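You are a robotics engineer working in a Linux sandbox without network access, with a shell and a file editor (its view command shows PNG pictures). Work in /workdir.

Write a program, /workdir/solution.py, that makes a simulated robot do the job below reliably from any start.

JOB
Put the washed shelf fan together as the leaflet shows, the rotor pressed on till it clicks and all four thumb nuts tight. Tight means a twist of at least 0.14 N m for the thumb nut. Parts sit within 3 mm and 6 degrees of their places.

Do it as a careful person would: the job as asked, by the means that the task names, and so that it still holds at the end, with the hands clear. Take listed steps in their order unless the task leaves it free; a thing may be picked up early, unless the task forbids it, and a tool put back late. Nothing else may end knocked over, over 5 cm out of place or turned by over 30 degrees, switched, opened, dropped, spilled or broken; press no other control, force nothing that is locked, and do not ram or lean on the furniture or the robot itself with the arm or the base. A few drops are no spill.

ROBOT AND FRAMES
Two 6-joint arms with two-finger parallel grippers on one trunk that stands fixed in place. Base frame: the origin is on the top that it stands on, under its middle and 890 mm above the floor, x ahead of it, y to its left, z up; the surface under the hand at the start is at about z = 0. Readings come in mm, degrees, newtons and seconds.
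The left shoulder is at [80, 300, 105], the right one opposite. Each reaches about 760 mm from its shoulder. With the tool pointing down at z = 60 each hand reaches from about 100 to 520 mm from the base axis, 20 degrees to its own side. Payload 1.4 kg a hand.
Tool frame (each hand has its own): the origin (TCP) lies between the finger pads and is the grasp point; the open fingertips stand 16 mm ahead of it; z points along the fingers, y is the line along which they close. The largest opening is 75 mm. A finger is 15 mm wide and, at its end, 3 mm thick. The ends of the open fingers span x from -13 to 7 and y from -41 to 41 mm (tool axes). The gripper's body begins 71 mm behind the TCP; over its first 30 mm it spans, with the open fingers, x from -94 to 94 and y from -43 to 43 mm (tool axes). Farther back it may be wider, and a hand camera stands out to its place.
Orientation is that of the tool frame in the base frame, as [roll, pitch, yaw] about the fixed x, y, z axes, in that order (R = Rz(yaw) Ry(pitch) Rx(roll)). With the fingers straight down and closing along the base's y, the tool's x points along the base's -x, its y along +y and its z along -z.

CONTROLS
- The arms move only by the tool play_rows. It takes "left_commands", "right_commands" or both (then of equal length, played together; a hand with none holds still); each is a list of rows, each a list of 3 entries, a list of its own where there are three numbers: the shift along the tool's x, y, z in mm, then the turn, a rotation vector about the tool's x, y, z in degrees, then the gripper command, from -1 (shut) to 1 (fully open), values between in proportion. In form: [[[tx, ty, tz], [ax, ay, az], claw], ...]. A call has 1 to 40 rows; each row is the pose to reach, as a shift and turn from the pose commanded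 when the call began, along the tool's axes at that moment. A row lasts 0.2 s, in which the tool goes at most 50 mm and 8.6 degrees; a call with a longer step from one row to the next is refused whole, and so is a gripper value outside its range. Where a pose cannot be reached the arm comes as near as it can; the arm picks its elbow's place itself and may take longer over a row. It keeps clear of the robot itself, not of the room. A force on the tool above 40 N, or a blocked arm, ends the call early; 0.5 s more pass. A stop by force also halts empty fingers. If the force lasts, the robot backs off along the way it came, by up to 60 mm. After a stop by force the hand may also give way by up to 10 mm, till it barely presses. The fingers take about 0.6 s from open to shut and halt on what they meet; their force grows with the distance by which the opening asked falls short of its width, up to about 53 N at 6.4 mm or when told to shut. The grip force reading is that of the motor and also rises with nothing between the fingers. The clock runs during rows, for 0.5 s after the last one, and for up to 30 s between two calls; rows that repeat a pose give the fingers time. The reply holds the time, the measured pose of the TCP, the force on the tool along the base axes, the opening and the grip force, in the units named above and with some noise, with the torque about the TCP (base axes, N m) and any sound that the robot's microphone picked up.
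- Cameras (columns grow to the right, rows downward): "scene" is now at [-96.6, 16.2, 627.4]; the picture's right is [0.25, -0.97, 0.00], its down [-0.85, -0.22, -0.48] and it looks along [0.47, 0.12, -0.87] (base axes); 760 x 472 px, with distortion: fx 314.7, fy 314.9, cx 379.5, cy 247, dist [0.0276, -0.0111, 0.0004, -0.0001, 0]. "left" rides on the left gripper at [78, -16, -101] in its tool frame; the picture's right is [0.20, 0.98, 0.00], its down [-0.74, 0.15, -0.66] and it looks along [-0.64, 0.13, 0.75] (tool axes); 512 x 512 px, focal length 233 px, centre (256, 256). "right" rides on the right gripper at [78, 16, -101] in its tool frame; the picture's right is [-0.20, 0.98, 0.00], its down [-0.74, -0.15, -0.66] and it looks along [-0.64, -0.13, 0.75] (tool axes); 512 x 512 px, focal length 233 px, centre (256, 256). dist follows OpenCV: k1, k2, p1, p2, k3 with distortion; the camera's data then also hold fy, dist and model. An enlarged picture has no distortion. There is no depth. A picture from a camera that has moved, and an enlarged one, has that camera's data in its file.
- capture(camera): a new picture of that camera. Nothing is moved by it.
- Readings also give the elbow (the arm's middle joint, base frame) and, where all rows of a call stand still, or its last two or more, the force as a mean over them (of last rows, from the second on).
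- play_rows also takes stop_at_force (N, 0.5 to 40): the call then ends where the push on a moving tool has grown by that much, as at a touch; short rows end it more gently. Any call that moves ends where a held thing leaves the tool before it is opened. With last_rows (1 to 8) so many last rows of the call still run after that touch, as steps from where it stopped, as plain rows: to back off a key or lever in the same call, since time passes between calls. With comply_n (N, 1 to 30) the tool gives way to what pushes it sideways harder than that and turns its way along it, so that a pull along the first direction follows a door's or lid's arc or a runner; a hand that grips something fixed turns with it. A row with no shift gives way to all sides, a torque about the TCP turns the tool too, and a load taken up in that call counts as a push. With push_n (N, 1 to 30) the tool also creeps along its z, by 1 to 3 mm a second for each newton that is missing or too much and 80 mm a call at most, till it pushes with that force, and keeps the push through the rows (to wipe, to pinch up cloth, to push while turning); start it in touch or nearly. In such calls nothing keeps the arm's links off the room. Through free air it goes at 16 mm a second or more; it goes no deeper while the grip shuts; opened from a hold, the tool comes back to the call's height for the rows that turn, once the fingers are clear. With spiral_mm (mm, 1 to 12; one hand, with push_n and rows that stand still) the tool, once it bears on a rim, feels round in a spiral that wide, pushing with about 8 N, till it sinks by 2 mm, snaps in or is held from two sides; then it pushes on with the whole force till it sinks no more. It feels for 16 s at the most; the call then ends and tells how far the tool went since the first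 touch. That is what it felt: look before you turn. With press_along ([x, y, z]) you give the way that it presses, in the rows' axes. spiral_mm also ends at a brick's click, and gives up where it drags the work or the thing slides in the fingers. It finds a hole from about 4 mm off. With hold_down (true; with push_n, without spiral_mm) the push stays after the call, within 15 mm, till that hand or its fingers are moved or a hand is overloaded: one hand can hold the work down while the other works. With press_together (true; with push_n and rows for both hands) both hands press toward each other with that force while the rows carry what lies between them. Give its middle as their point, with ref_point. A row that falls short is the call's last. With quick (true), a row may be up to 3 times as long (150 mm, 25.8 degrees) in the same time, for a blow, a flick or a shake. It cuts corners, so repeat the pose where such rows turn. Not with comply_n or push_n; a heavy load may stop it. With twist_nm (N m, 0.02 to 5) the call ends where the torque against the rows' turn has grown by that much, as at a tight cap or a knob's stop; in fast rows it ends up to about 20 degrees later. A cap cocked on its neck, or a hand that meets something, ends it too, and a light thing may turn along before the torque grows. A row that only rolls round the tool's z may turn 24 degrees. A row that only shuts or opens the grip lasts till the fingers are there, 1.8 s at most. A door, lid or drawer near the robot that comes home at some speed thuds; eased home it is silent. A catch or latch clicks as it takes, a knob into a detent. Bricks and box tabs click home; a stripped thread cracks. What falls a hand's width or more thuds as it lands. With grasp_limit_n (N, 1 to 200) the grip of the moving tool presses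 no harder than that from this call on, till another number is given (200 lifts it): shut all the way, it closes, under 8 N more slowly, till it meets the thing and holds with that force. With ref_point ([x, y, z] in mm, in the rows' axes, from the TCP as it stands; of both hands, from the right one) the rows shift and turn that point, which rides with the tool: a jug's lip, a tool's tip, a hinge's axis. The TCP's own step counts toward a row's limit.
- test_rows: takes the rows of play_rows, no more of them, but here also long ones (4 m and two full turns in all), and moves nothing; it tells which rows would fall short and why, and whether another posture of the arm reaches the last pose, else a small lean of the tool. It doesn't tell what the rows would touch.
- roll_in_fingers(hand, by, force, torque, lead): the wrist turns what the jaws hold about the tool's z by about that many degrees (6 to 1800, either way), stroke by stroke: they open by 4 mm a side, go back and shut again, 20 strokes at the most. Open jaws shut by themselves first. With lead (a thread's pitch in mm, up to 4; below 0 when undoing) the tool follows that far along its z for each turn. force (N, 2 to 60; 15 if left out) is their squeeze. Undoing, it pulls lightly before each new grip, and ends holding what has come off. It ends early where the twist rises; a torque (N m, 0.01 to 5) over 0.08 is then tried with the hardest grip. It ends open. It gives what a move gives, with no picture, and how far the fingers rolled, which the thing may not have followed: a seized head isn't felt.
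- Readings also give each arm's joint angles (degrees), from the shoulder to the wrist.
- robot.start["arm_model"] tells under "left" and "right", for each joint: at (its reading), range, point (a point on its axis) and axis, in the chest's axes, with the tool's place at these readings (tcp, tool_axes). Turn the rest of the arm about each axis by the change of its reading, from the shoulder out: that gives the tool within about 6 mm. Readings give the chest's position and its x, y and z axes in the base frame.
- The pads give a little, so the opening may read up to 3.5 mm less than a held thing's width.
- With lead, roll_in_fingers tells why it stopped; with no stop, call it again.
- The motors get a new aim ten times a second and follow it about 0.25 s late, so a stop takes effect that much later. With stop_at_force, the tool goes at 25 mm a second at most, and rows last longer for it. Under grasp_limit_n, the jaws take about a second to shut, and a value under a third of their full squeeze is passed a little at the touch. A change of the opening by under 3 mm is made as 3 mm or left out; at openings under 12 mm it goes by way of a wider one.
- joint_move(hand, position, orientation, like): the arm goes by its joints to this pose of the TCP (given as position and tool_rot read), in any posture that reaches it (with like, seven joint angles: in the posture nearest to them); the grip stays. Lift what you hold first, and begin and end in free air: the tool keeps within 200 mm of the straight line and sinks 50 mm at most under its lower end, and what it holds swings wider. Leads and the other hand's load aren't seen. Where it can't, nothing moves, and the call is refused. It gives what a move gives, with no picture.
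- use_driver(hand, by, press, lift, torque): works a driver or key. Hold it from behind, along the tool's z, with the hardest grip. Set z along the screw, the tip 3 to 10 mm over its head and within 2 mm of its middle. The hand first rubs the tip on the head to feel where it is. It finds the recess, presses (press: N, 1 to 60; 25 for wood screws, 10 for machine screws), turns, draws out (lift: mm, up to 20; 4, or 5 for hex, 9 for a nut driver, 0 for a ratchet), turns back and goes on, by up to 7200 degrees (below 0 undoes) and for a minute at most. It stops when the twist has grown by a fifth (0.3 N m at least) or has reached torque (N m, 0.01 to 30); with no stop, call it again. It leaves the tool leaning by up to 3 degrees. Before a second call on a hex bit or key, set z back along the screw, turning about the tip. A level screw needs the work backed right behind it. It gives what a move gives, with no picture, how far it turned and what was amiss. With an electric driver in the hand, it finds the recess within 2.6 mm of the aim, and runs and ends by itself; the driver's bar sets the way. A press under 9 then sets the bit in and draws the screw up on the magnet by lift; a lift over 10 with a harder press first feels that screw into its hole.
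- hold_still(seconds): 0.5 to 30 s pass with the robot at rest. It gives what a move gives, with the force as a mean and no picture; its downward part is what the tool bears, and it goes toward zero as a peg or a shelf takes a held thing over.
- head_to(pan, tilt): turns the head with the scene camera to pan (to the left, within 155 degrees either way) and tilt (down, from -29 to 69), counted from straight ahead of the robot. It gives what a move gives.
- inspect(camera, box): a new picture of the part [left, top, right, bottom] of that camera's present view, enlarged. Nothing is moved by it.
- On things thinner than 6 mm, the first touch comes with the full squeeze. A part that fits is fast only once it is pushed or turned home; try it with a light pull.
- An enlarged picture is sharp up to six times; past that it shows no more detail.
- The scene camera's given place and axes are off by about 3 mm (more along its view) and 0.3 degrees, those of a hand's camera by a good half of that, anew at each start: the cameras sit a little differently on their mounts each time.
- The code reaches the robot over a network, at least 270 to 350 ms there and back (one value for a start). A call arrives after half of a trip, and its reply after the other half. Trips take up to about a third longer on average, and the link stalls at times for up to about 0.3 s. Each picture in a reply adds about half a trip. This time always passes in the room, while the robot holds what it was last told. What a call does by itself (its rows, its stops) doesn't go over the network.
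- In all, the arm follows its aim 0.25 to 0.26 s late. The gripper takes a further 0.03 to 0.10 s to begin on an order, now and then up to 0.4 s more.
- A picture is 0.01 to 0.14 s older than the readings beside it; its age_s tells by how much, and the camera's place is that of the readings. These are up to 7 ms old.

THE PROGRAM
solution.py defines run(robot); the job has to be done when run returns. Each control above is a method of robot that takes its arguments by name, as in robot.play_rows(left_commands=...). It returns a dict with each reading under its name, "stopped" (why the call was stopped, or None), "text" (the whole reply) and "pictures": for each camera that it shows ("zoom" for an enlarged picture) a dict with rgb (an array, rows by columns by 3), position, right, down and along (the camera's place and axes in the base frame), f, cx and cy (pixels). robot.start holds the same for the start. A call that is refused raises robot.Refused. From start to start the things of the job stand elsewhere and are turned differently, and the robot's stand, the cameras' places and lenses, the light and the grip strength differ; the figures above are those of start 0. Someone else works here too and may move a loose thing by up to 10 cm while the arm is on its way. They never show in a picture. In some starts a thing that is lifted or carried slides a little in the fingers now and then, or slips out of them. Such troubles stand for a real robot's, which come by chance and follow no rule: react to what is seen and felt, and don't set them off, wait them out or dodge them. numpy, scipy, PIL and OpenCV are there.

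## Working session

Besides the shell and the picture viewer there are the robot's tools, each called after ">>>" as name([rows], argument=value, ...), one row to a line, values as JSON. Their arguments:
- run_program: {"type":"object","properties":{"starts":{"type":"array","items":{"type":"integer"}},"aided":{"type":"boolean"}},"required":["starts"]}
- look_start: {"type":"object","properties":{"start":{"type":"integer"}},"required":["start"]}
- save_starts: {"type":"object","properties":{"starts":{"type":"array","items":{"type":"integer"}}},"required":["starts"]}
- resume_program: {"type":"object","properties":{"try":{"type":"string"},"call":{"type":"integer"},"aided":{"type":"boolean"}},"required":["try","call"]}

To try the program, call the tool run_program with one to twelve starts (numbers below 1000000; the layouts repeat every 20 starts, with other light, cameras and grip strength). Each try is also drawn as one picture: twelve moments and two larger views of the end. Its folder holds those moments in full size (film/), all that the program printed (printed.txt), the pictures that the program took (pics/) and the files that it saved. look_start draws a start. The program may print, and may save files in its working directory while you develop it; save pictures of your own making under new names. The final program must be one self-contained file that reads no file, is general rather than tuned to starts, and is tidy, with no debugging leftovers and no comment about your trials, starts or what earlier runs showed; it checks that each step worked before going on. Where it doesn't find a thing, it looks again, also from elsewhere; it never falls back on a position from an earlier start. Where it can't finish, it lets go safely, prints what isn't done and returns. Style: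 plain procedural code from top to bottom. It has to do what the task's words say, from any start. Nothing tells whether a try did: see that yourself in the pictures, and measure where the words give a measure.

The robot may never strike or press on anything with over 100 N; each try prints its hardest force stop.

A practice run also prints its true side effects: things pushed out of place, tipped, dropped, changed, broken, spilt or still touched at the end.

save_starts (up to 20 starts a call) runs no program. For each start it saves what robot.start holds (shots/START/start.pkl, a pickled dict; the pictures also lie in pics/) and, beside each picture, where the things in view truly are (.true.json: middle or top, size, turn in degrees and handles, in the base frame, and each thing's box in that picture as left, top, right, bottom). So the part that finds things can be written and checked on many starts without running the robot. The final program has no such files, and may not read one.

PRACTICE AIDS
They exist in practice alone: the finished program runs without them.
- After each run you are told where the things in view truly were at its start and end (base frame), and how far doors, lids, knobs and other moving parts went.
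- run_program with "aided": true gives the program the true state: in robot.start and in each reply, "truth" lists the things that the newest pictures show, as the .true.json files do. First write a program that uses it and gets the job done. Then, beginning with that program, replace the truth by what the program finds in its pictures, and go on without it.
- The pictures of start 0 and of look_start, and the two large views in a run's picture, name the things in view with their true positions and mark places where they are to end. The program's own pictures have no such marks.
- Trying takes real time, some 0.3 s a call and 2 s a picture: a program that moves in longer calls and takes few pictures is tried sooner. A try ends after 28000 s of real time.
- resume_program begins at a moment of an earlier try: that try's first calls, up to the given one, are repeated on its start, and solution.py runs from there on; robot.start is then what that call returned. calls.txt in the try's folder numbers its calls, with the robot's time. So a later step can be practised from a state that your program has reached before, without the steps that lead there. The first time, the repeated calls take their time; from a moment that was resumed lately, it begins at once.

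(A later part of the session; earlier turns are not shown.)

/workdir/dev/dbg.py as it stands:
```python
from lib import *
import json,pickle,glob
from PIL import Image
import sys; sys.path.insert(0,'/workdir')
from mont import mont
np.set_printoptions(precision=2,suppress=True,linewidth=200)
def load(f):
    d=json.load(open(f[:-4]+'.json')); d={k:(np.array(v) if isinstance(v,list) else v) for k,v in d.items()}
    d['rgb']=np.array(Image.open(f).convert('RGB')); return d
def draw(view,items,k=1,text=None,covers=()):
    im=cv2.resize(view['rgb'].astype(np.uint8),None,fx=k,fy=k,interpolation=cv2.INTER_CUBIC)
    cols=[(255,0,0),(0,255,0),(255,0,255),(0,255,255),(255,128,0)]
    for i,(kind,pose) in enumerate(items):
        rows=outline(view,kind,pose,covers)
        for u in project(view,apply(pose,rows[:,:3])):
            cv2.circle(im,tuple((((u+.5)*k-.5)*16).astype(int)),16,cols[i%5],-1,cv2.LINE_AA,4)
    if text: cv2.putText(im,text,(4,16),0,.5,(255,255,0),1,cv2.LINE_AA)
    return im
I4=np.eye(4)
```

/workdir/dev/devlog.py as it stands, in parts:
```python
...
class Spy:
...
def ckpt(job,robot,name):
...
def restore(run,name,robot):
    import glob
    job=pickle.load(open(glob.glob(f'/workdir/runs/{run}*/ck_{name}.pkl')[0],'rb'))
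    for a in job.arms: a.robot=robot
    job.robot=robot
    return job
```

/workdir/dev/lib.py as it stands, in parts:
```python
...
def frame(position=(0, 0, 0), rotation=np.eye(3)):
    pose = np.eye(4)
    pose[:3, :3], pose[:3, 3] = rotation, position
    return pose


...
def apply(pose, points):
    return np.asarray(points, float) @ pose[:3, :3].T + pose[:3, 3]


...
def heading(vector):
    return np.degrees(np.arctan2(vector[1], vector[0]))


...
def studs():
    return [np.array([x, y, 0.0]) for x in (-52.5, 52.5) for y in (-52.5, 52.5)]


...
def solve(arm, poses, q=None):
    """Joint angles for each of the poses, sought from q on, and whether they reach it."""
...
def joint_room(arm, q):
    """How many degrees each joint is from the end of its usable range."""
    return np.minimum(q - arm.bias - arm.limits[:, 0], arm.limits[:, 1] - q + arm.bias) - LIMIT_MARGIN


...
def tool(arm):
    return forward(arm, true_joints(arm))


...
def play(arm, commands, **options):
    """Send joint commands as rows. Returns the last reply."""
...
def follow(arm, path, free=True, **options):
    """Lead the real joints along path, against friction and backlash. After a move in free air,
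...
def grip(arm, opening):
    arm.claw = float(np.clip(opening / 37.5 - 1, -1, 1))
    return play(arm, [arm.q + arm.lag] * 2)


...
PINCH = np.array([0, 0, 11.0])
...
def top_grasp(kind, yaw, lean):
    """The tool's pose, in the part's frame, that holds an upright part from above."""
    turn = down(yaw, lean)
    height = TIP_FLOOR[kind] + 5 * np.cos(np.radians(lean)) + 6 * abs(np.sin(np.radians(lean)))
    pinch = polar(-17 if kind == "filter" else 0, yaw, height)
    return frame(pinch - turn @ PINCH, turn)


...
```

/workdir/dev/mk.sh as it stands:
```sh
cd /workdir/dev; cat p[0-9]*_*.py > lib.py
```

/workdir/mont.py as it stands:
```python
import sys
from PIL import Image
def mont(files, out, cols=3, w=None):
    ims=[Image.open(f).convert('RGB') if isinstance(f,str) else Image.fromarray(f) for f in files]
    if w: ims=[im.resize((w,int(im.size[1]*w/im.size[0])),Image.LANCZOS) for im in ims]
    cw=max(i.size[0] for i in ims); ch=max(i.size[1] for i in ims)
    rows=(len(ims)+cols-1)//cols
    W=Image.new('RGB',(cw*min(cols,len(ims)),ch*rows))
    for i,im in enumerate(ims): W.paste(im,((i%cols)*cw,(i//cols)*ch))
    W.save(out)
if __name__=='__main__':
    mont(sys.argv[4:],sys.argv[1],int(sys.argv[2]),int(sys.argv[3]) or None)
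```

```bash
cd /workdir; cat runs/014*/printed.txt | cut -c1-260
```

```text
   fit 1 finger 1.00 [-2.65  2.   -0.23 -0.05  0.    0.03]
   fit 2 finger 0.89 [-1.46  1.27  1.35 -0.01  0.    0.01]
   fit 3 housing+nest 0.85 [ -3.19 -18.13   5.92  -3.68  -0.92  -2.28]
anchor True [-0.77  2.12 -2.1   3.46  1.72  1.16]
   fit 4 housing+nest 0.87 [ 1.49  3.16  1.39  1.08 -0.11 -0.23]
anchor True [ 0.36  0.47 -0.32  0.71  0.62 -0.  ]
rotor [np.float64(1.0067837616420712), np.float64(0.9125307730033771)]
   fit 5 housing+nest 0.77 [-1.72  1.61  0.24 -0.1  -0.02  0.34]
sight True [-0.08  0.33 -0.06  0.48  0.54 -0.08]
   fit 6 rotor 0.93 [ 1.05 -0.59  3.4   0.36 -0.43 -0.68]
      settle [ 1.05  1.88 -1.16] [ 0.1  -0.1  -0.27]
      settle [ 1.1   1.8  -1.16] [ 0.1  -0.1   0.09]
   fit 7 rotor 0.93 [ 0.01  1.   -0.06  0.01 -0.02  0.08]
      settle [ 1.7   0.68 -2.38] [-0.37 -0.12 -0.23]
      settle [ 0.6  -0.31 -2.17] [-0.48  0.14 -0.09]
      settle [ 0.6  -0.31 -1.97] [-0.48  0.14 -0.09]
      settle [ 0.54 -0.67 -1.39] [ 0.11 -0.01 -0.05]
   fit 8 rotor 0.91 [-0.07  0.3   0.39  0.06 -0.01  0.55]
grasp error [ 0.72 -1.1   1.55  0.14 -0.19  0.57]
width 40.5
   fit 9 rotor 0.85 [-0.19  0.1   0.04  0.03  0.01  0.2 ]
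held True 40.5 [-0.8   0.01 -1.5   0.04  0.1  -0.6 ]
   fit 10 rotor 0.83 [-0.29  0.08  0.24  0.09  0.01  0.07]
line up True [ 1.1   0.33 42.91  0.48 -0.26  0.13] [-0.08  0.33 -0.06  0.48  0.54 -0.08] [49.12 17.63 89.38 61.87 89.78  4.8 ]
CKPT rotor call 23
      settle [-0.79  1.06 -0.89] [-0.12  0.16  0.02]
      settle [-0.    1.41 -0.3 ] [ 0.09 -0.04  0.36]
      settle [0.6  0.82 0.69] [ 0.3  -0.12  0.17]
      settle [0.69 0.22 0.3 ] [ 0.09 -0.05 -0.04]
   lower 34 5 [-0.82  0.69 24.81  0.03  0.1   0.02] 29.81057379178339 [ 0.1  1.1 -0.1]
      settle [-0.54 -0.03 -0.29] [-0.12  0.31  0.07]
   lower 22 5 [-0.98 -0.01 12.21  0.03  0.11  0.13] 17.21024565777296 [ 0.9  1.4 -0.6]
lower True
6 [-0.35  0.42  6.2   0.12  0.   -0.21] [-1.1 -0.3  1. ] 40.5
0 [-0.42  0.12  1.2   0.03  0.2  -0.18] [ 0.3 -0.5  2. ] 40.5
-8 [-0.12  0.47  0.7   0.13  0.1  -0.2 ] [1.7 2.  8.6] 40.5
-16 [ 0.43  0.37  0.1   0.12 -0.3  -0.21] [ 1.7  1.2 11.7] 40.5
-22 [ 0.97  0.42 -0.28  0.2  -1.3  -0.15] [-0.2  0.7 14. ] 40.5
-28 [ 1.17  0.27 -0.37  0.19 -1.8  -0.2 ] [-0.1 -0.9 18.1] 40.5
-34 [ 1.34  0.5  -0.76  0.29 -2.2  -0.16] [-1.7 -3.2 19.1] 40.5
   [38 play_rows t=67.8] None ['heard: snap']
-40 [ 1.1   0.38 -2.25  0.28 -2.5  -0.16] [-1.9 -2.9 22.3] 40.5
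end [ 1.06  0.35  0.16  0.28 -2.7  -0.12] [0.7 0.  0.4] 40.5
   fit 11 housing+nest 0.77 [-0.18  0.4   0.49  0.06  0.19 -0.03]
True [-0.01  0.09  0.39  0.06  0.73 -0.1 ]
   fit 12 rotor 0.85 [-0.01 -0.07  0.05 -0.08 -0.33 -0.02]
seated [ 0.04 -0.06  5.05  0.05 -0.35 44.98]
filter [np.float64(inf), np.float64(1.5805122613160831)]
   fit 13 housing+nest 0.80 [ 0.14 -0.56 -0.51 -0.    0.05  0.15]
sight True [0.1  0.06 0.33 0.05 0.8  0.19]
   fit 14 filter 0.98 [ 1.13 -0.71 -0.5  -0.16 -0.53 -0.02]
      settle [-0.66 -0.34  1.49] [-0.1   0.26  0.2 ]
   fit 15 filter 0.97 [ 0.13 -0.1   0.08  0.05  0.01  0.04]
      settle [-1.62 -0.87  0.54] [-0.13  0.41 -0.18]
      settle [-0.11  0.72  0.73] [ 0.11 -0.08  0.12]
   fit 16 filter 0.98 [-0.63 -0.04 -0.05  0.04  0.02 -0.04]
grasp error [-0.11  0.09 -0.77  0.17 -0.14 -0.13]
width 2.9
   fit 17 filter 0.97 [ 0.02  0.06  0.07 -0.01 -0.06  0.27]
held True 2.9 [ 0.2  -0.03  1.1  -0.26  0.24 -0.01]
   fit 18 filter 0.84 [-0.06  0.02 -0.04  0.1   0.01  0.01]
line up True [-2.63  0.37 34.04  0.21  0.49  0.16] [0.1  0.06 0.33 0.05 0.8  0.19] [ 52.49  22.69  81.14  74.93  89.06 -37.91]
CKPT filter call 56
      settle [-0.   -0.39 -1.05] [-0.07  0.01 -0.  ]
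   lower 64 5 [ 0.92 -0.51 19.19 -0.21 -0.27  0.05] 57.185600426032465 [-0.6 -1.1  1. ]
lower True
8 [ 1.14 -0.8   6.49 -0.2  -0.27 -0.21] [-1.1 -2.5 -0.7] 2.9
-3 [ 0.93 -0.18 -0.18 -0.   -0.17 -0.08] [-0.4  0.7  3.3] 2.9
end [ 1.05 -0.3   0.32 -0.   -0.17 -0.14] [0.8 0.8 0.8] 2.9
   fit 19 housing+nest 0.93 [-1.12 -0.91  3.2  -0.28  1.12  0.16]
True [ 0.55 -0.79  2.22 -1.86  1.52  0.93]
   fit 20 filter 0.91 [ 0.86  0.15 -2.44  1.21  0.15 -0.28]
seated [  0.15  -0.86  35.56   1.07  -0.83 -90.27]
guard [np.float64(0.3421615850122941), np.float64(0.3157926072263205)]
   fit 21 filter+housing+nest 0.70 [ 0.97  1.93 -1.46  0.53 -0.57 -0.62]
sight True [ 0.49 -0.5   1.55 -0.95  1.49  0.38]
   fit 22 guard 0.69 [ 0.27 -0.9  -0.97 -2.08 -0.25 -0.25]
      settle [1.12 0.94 2.14] [ 0.2  -0.08  0.17]
      settle [-0.58  0.99 -1.25] [-0.    0.19 -0.19]
   fit 23 guard 0.67 [-0.06  1.52 -0.19 -0.15 -0.03  0.11]
      settle [ 1.19 -0.53 -1.71] [-0.09 -0.37 -0.04]
      settle [-0.03 -0.6  -0.45] [-0.06  0.03  0.09]
   fit 24 guard 0.65 [ 0.53  0.47  0.82  0.24 -0.25  0.05]
grasp error [ 0.78 -0.82  1.11  0.35  0.04 -0.09]
width 29.5
   fit 25 guard 0.67 [-0.31  0.4   0.54  0.56  0.08  0.09]
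held True 29.5 [-0.42 -0.11 -0.56 -0.47  0.37  0.01]
   fit 26 guard 0.80 [-0.06  0.02 -0.12 -0.1  -0.02  0.  ]
line up True [-0.75  1.41 20.21  0.12  0.27 -0.1 ] [ 0.49 -0.5   1.55 -0.95  1.49  0.38] [49.63 18.17 86.49 65.29 87.26 -9.89]
CKPT guard call 79
      settle [ 0.01  0.78 -0.15] [-0.21  0.14 -0.12]
   lower 64 5 [-0.26  0.39 10.53  0.03 -0.18 -0.  ] 59.531779803564575 [ 0.   1.3 -0.5]
lower True
-3 [-0.45  0.41 -0.54  0.13 -0.01 -0.07] [-0.8 -0.6  2.6] 29.5
end [-0.34  0.39 -0.04  0.08 -0.09 -0.03] [1.9 2.5 0.4] 29.5
   fit 27 filter+housing+nest 0.58 [ 0.69  0.4  -0.66 -0.21 -0.56 -0.02]
True [ 0.09 -0.45  1.39 -0.73  0.91  0.16]
   fit 28 guard 0.73 [-0.66 -0.64 -0.62 -0.54 -0.43 -0.11]
seated [ 0.64 -0.66 48.38 -0.09 -0.76 89.89]
nut [np.float64(0.0008642410827217463), np.float64(1.5859636042974958)]
   fit 29 filter+guard+housing+nest 0.63 [-2.96 -2.15  1.46 -0.36  1.02 -0.38]
sight True [-0.55  1.67 -0.99  2.44  2.88  1.49]
   fit 30 nut 0.92 [-1.76 -7.41  3.35 -0.21  0.37 -0.  ]
      settle [ 0.18 -1.25  0.85] [-0.18  0.04 -0.02]
   fit 31 nut 0.93 [ 0.37 -0.7   0.66  0.11  0.09 -0.  ]
      settle [ 0.88 -0.97 -2.15] [0.1  0.25 0.11]
      settle [ 0.97 -0.76 -0.55] [-0.    0.1  -0.25]
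      settle [ 1.3  -1.16 -0.1 ] [-0.14 -0.18  0.09]
      settle [-0.08 -0.1   0.29] [-0.05  0.02 -0.34]
   fit 32 nut 0.94 [ 0.42  0.73 -2.79 -0.52  0.29  0.  ]
grasp error [ 1.08  0.84 -2.96  0.47 -0.37  0.41]
width 18.7
   fit 33 nut 0.78 [-0.97  0.31 -0.12 -0.75 -0.05 -0.  ]
held True 18.7 [-1.48 -0.51  3.31 -0.41  1.18 -0.29]
   fit 34 nut 0.74 [ 0.08 -0.08  0.05 -0.25 -0.24 -0.  ]
   fit 35 filter+guard+housing+nest 0.59 [ 0.7  -0.05  0.78 -0.27 -0.15 -0.1 ]
   fit 36 nut 0.79 [ 0.11 -0.14  0.26  0.1  -0.07  0.  ]
line up True [ 1.81 -2.96 30.41 -0.77 -0.34 -0.09] [-0.46  2.05 -1.4   2.83  2.88  1.57] [58.11 18.89 83.06 74.01 86.82 -4.28]
CKPT nut call 104
      settle [0.56 1.01 0.09] [ 0.05 -0.1   0.06]
      settle [ 0.35  0.74 -0.02] [0.09 0.03 0.1 ]
      settle [0.27 0.63 0.1 ] [ 0.18 -0.15  0.01]
   lower 64 5 [-0.33 -0.33 14.49 -0.14  0.19  0.01] 65.48756369361806 [0.5 0.6 5.5]
   lower 64 10 [-0.01 -0.19 14.24  0.45  0.33  0.01] 65.23936595676889 [ 1.7 -0.9  9.9]
      settle [-1.47  1.64 -0.94] [ 0.27  0.13 -0.09]
      settle [-1.22  0.57 -1.68] [0.31 0.25 0.08]
      settle [-0.62  0.41 -0.81] [0.13 0.16 0.06]
   lower 64 5 [ 0.97 -0.94  9.89 -0.24 -0.24  0.07] 60.88806783756178 [-0.1  0.4  1. ]
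lower True
5 [ 1.11 -1.35  7.9  -0.24 -0.24  0.09] [-0.1 -0.7  1.8] 18.7
end [ 1.18 -1.58  8.12 -0.34 -0.26  0.14] [-1.6  1.1 -0.2] 18.7
CKPT on call 115
   [116 roll_in_fingers t=252.9] None ['fingers rolled: 127.0', 'strokes: 5']
clock: 252.9
left_position: [229.1, 5.4, 91.9]
left_tool_rot: [175.2, -0.1, -3.3]
left_ft_force: [0.1, 1.4, -0.4]
left_mean force: [-0.42, 1.14, -0.25]
left_wrist_torque: [0.07, 0.02, -0.01]
left_width: 75.0
left_gripper_force: 0.1
left_joint angles: [65.7, 6.6, 0.0, 105.3, 63.8, 87.9, -117.5]
left_elbow: [80.9, 254.0, 367.1]
right_position: [327.0, -302.9, 398.3]
right_tool_rot: [178.9, 56.1, 179.0]
right_ft_force: [0.1, 0.4, 0.0]
right_mean force: [0.24, 0.11, -0.16]
right_wrist_torque: [-0.01, -0.03, 0.03]
right_width: 47.5
right_gripper_force: 0.1
right_joint angles: [-1.5, -15.1, 0.0, 62.8, 76.2, 88.5, -0.3]
right_elbow: [10.9, -299.1, 360.1]
chest position: [0.2, -0.0, 104.9]
chest axes: [[1.0, 0.0, 0.0], [0.0, 1.0, 0.0], [0.0, 0.0, 1.0]]
head pan, tilt: [14.3, 61.0]
fingers rolled: 127.0
strokes: 5
roll [   1.62    4.73    2.28   -1.58    2.58 -120.7 ] [ 0.1  1.4 -0.4] 75.0
   [118 roll_in_fingers t=316.9] None ['fingers rolled: 2.0', 'strokes: 2']
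clock: 316.9
left_position: [229.3, 5.7, 87.1]
left_tool_rot: [174.9, -0.2, -3.2]
left_ft_force: [0.1, 1.4, 0.8]
left_mean force: [-0.15, 0.48, 0.26]
left_wrist_torque: [0.02, -0.01, -0.02]
left_width: 74.6
left_gripper_force: 0.1
left_joint angles: [65.6, 6.4, 0.0, 106.7, 62.3, 87.8, -117.5]
left_elbow: [79.8, 255.0, 367.1]
right_position: [326.9, -302.9, 398.3]
right_tool_rot: [178.9, 56.1, 179.0]
right_ft_force: [1.1, 0.2, -1.0]
right_mean force: [0.17, -0.07, 0.06]
right_wrist_torque: [0.04, -0.04, 0.02]
right_width: 47.5
right_gripper_force: 0.2
right_joint angles: [-1.6, -15.1, 0.0, 62.8, 76.2, 88.4, -0.3]
right_elbow: [10.9, -299.1, 360.1]
chest position: [0.2, -0.0, 104.9]
chest axes: [[1.0, 0.0, 0.0], [0.0, 1.0, 0.0], [0.0, 0.0, 1.0]]
head pan, tilt: [14.3, 61.0]
fingers rolled: 2.0
strokes: 2
roll [   1.78    4.68   -2.58   -1.4     2.92 -120.66] [0.1 1.4 0.8] 74.6
   fit 37 filter+guard+housing+nest 0.42 [ 3.   -4.4   1.58  2.19 -0.74  0.6 ]
False [-0.46  2.05 -1.4   2.83  2.88  1.57]
   fit 38 nut 0.30 [ 3.28 -1.85 -1.21 -1.43 -1.13 -0.  ]
seated [ -56.14   53.44   49.79   -1.9     1.84 -164.98]
```

```bash
cd /workdir; sed -n 100,123p runs/014*/calls.txt | tr '\n' ';'; python3 -c "
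from mont import mont
import glob
f=sorted(glob.glob('runs/014*/fits/*.jpg')); p=sorted(glob.glob('runs/014*/pics/*.png'))
mont([f[i] for i in (18,23,25,28,31,34,35)]+p[-3:-1],'pics/m.png',3,512)"
```

```text
100 162.2 s play_rows;101 162.5 s inspect;102 166.3 s play_rows;103 166.6 s inspect;104 167.6 s inspect;105 169.2 s play_rows;106 170.4 s play_rows;107 171.7 s play_rows;108 173.2 s play_rows;109 175.0 s play_rows;110 176.2 s play_rows;111 177.4 s play_rows;112 178.7 s play_rows;113 180.0 s play_rows;114 181.4 s play_rows;115 182.6 s play_rows;116 252.9 s roll_in_fingers;117 253.2 s inspect;118 316.9 s roll_in_fingers;119 317.1 s inspect;120 318.7 s play_rows;121 321.3 s play_rows;122 321.6 s inspect;123 329.2 s play_rows;
```

View /workdir/pics/m.png

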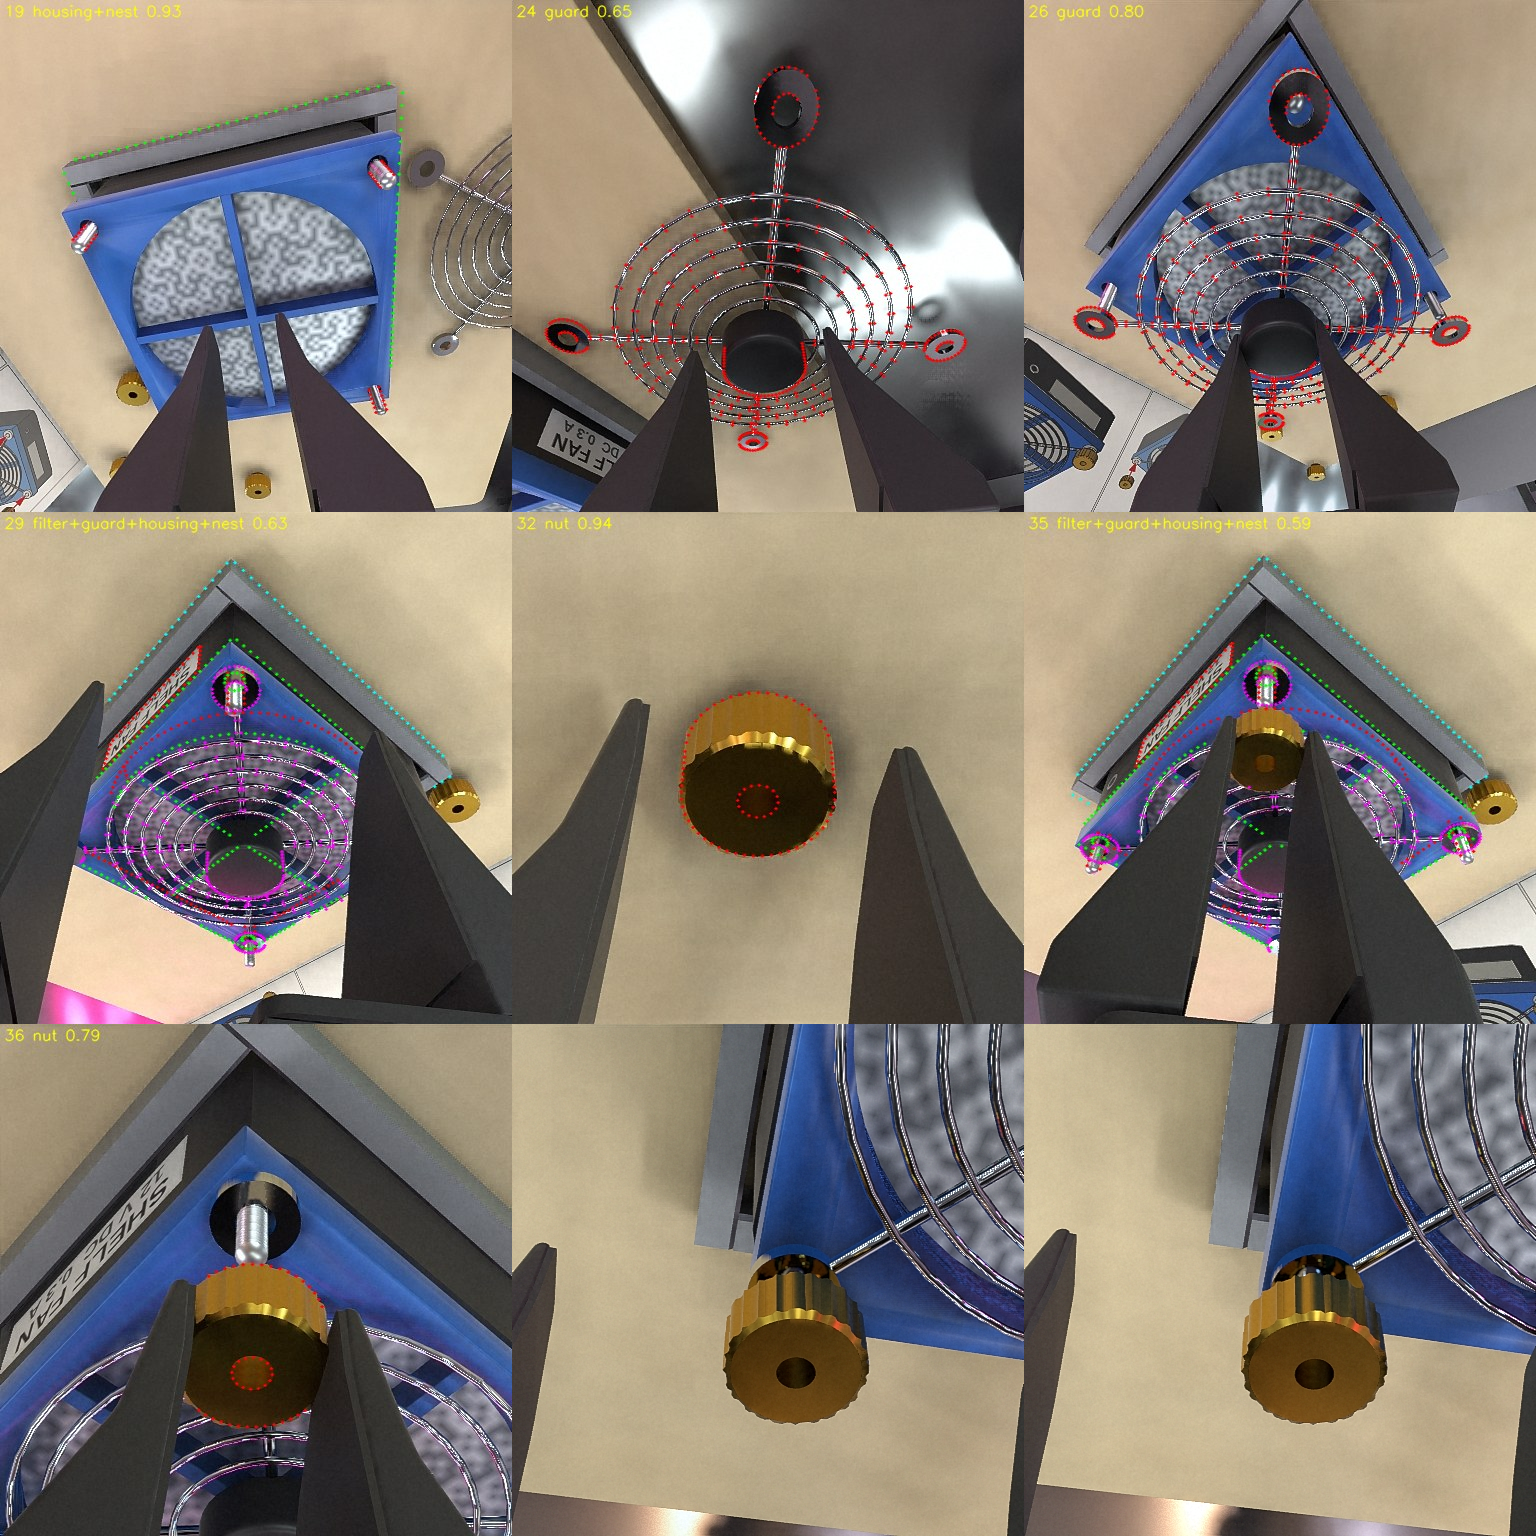

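```bash
cd /workdir; cat > solution.py <<'E'
import sys; sys.path.insert(0,'/workdir/dev')
import devlog
from lib import *
import lib, pickle
def run(robot):
    robot=devlog.Spy(robot)
    job=devlog.restore('014','on',robot)
    a=job.arms[0]; part=a.held
    stud=apply(job.housing,studs()[1])
    az=heading(stud-a.points[0])
    def rep(tag,r):
        T=tool(a); print(tag,r['clock'],'pinch',apply(T,PINCH)-stud,'yaw',round(heading(T[:3,1])-90-az,1),'F',a.force,'T',r['left_wrist_torque'],'w',a.width,r['left_gripper_force'],'lag',a.lag)
    def pose(yaw,h): return frame(stud+Z*h)@top_grasp('nut',az+yaw,0)
    def arc(y0,y1,h,step=7.5):
        ys=np.linspace(y0,y1,int(abs(y1-y0)/step)+2)[1:]
        q,ok=solve(a,[pose(y,h) for y in ys]); assert ok.all() and joint_room(a,q).min()>0,(joint_room(a,q).min(0))
        return list(q)
    def truth():
        r=robot.inspect(camera='left',box=[156,156,356,356])
        print('   truth',[(t['centre'],t['yaw'],t['tilt']) for t in r['truth'] if 'nut' in t['name'] and t['centre'][2]>50])
        return r
    h=57.5; y=heading(tool(a)[:3,1])-90-az
    truth()
    a.claw=-1
    for k in range(22):
        r=play(a,[a.q+a.lag]*2,grasp_limit_n=15); rep('shut',r)
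        r=follow(a,arc(y,-100,h),free=False,twist_nm=0.2); rep('turn',r)
        stopped=r['stopped']
        y=heading(tool(a)[:3,1])-90-az
        if stopped:
            devlog.ckpt(job,robot,f's{k}')
        r=grip(a,40); rep('open',r)
        tr=truth()
        if stopped and k>2: break
        h=max(51.5,h-.4)
        r=follow(a,arc(y,100,h)); y=100; rep('back',r)
        a.claw=-1
E
```

```text
(no output)
```

>>> resume_program(try="014_start0", call=115, aided=true)

```text
start 0: the program ran to its end; ended at 606 s after 111 calls; force stops 0; side effects: none; picture: runs/015_start0/film.png
truly, at the start (base frame, mm): dust filter middle [212.0, -210.0, 18.0], turned -86.0 degrees; wire guard middle [143.0, -23.0, 19.0], turned 101.0 degrees; seven-vane rotor middle [167.0, 161.0, 27.0], turned 45.0 degrees; thumb nut middle [319.0, 150.0, 20.0], turned -132.0 degrees; thumb nut middle [443.0, 216.0, 20.0], turned -31.0 degrees; thumb nut middle [377.0, 29.0, 20.0], turned -171.0 degrees; thumb nut middle [417.0, 109.0, 20.0], turned -126.0 degrees; fan leaflet middle [547.0, -100.0, 133.0], turned -90.0 degrees; misting bottle trigger middle [219.0, 458.0, 184.0], turned to -0.0 degrees (shut 0.0, open 20.0); misting bottle middle [189.0, 463.0, 114.0], turned 170.0 degrees; fan housing middle [290.0, -30.0, 44.0], turned -90.0 degrees; fan work board middle [290.0, -30.0, 12.0], turned -90.0 degrees
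truly, at the end (base frame, mm): dust filter middle [289.0, -30.0, 56.0], turned -91.0 degrees; wire guard middle [290.0, -30.0, 69.0], turned 89.0 degrees; thumb nut middle [238.0, 23.0, 71.0], turned 170.0 degrees; thumb nut middle [443.0, 216.0, 20.0], turned -31.0 degrees; thumb nut middle [417.0, 109.0, 20.0], turned -126.0 degrees; fan housing middle [290.0, -30.0, 44.0], turned -91.0 degrees; fan work board middle [290.0, -30.0, 12.0], turned -90.0 degrees; fan leaflet middle [547.0, -100.0, 133.0], turned -90.0 degrees; misting bottle middle [189.0, 463.0, 114.0], turned 170.0 degrees; misting bottle trigger middle [219.0, 458.0, 184.0], turned to -0.0 degrees (shut 0.0, open 20.0)
truly, parts that move: misting bottle trigger turns from 0 (shut) to 20 (open) degrees: -0 at the start, -0 to -0 on the way, -0 at the end
01, 0.02, 0.0] w 39.6 0.0 lag [-0.23 -0.54 -0.09  0.1  -0.12  0.1 ]
shut 522.8 pinch [ 0.27  0.67 58.18] yaw 100.2 F [-0.3  0.5 -0.5] T [-0.05, -0.06, -0.03] w 19.2 12.0 lag [-0.23 -0.53 -0.13  0.23 -0.12  0.09]
turn 533.8 pinch [ 0.29 -2.95 60.  ] yaw -99.2 F [ 1.2 -2.8  1.4] T [0.03, 0.08, 0.09] w 19.6 13.7 lag [ 0.23 -0.76  0.44  0.39  0.14 -0.93]
open 535.1 pinch [-0.66 -1.18 60.02] yaw -99.6 F [ 1.6 -0.6 -0.1] T [-0.06, 0.0, 0.04] w 39.6 0.0 lag [ 0.2  -0.76  0.46 -0.14  0.13 -0.63]
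   truth [([238.0, 23.0, 71.0], 173.0, 0)]
back 542.2 pinch [ 0.62 -0.6  59.88] yaw 99.8 F [ 2.1 -2.1  0.5] T [0.01, -0.01, -0.04] w 39.6 0.0 lag [-0.31 -0.86  0.52 -0.32  0.03  0.2 ]
shut 544.8 pinch [ 0.1   0.22 60.02] yaw 99.8 F [ 0.7 -3.3  1. ] T [0.09, 0.04, -0.03] w 19.2 14.4 lag [-0.29 -0.74  0.42 -0.43  0.03  0.23]
turn 555.8 pinch [-0.27 -3.06 60.74] yaw -99.1 F [ 1.7 -2.   0.2] T [0.06, 0.06, 0.13] w 19.6 15.6 lag [ 0.06 -0.81  0.66  0.15  0.01 -1.29]
open 557.2 pinch [-0.85 -1.84 60.4 ] yaw -99.2 F [ 1.4 -1.7 -0.2] T [0.03, -0.01, 0.06] w 39.6 0.0 lag [ 0.09 -0.61  0.34  0.17  0.01 -1.15]
   truth [([238.0, 23.0, 71.0], 172.0, 0)]
back 564.2 pinch [ 1.42 -0.   60.47] yaw 99.7 F [ 1.6 -2.1  1.9] T [0.01, 0.02, -0.03] w 39.6 0.1 lag [-0.13 -0.93  0.67 -0.47  0.16  0.44]
shut 566.8 pinch [ 1.    1.09 60.91] yaw 100.1 F [ 2.8 -2.9  0.2] T [0.11, 0.09, -0.05] w 19.2 13.9 lag [-0.2  -0.51  0.27 -0.38  0.04  0.07]
turn 576.2 pinch [-0.22 -3.14 61.4 ] yaw -99.1 F [ 0.7 -1.9  1.5] T [0.06, 0.07, 0.07] w 19.6 15.7 lag [ 0.02 -0.42  0.31  0.51 -0.07 -1.24]
open 577.6 pinch [-0.43 -2.78 60.92] yaw -99.4 F [ 2.  -2.4  0.6] T [-0.05, 0.0, 0.08] w 39.6 0.1 lag [ 0.04 -0.42  0.2   0.51 -0.05 -1.02]
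   truth [([238.0, 23.0, 71.0], 171.0, 0)]
back 584.7 pinch [-0.95  0.98 59.59] yaw 100.1 F [ 0.9 -2.3  0.8] T [0.03, 0.04, 0.02] w 39.6 0.1 lag [-0.27 -0.33 -0.18  0.1   0.14  0.11]
shut 587.5 pinch [ 0.17  0.76 59.25] yaw 100.3 F [ 0.3 -0.3 -1. ] T [-0.02, -0.04, -0.09] w 19.4 14.0 lag [-0.15 -0.31 -0.29  0.39  0.13  0.02]
turn 597.5 pinch [ 0.08 -3.01 60.34] yaw -99.2 F [ 1.  -3.6  0.7] T [0.02, 0.07, 0.12] w 19.5 15.5 lag [ 0.17 -1.03  0.85 -0.04  0.11 -1.07]
open 598.9 pinch [ 0.11 -3.21 60.33] yaw -99.4 F [ 1.2 -2.9 -0.2] T [-0.01, -0.04, 0.06] w 39.5 0.1 lag [ 0.21 -1.05  0.87 -0.06  0.13 -0.84]
   truth [([238.0, 23.0, 71.0], 170.0, 0)]
back 605.9 pinch [-0.45 -0.56 58.84] yaw 100.1 F [ 1.3 -2.8  0. ] T [0.04, -0.04, 0.01] w 39.5 0.0 lag [-0.27 -0.77  0.22 -0.11  0.26  0.11]
```

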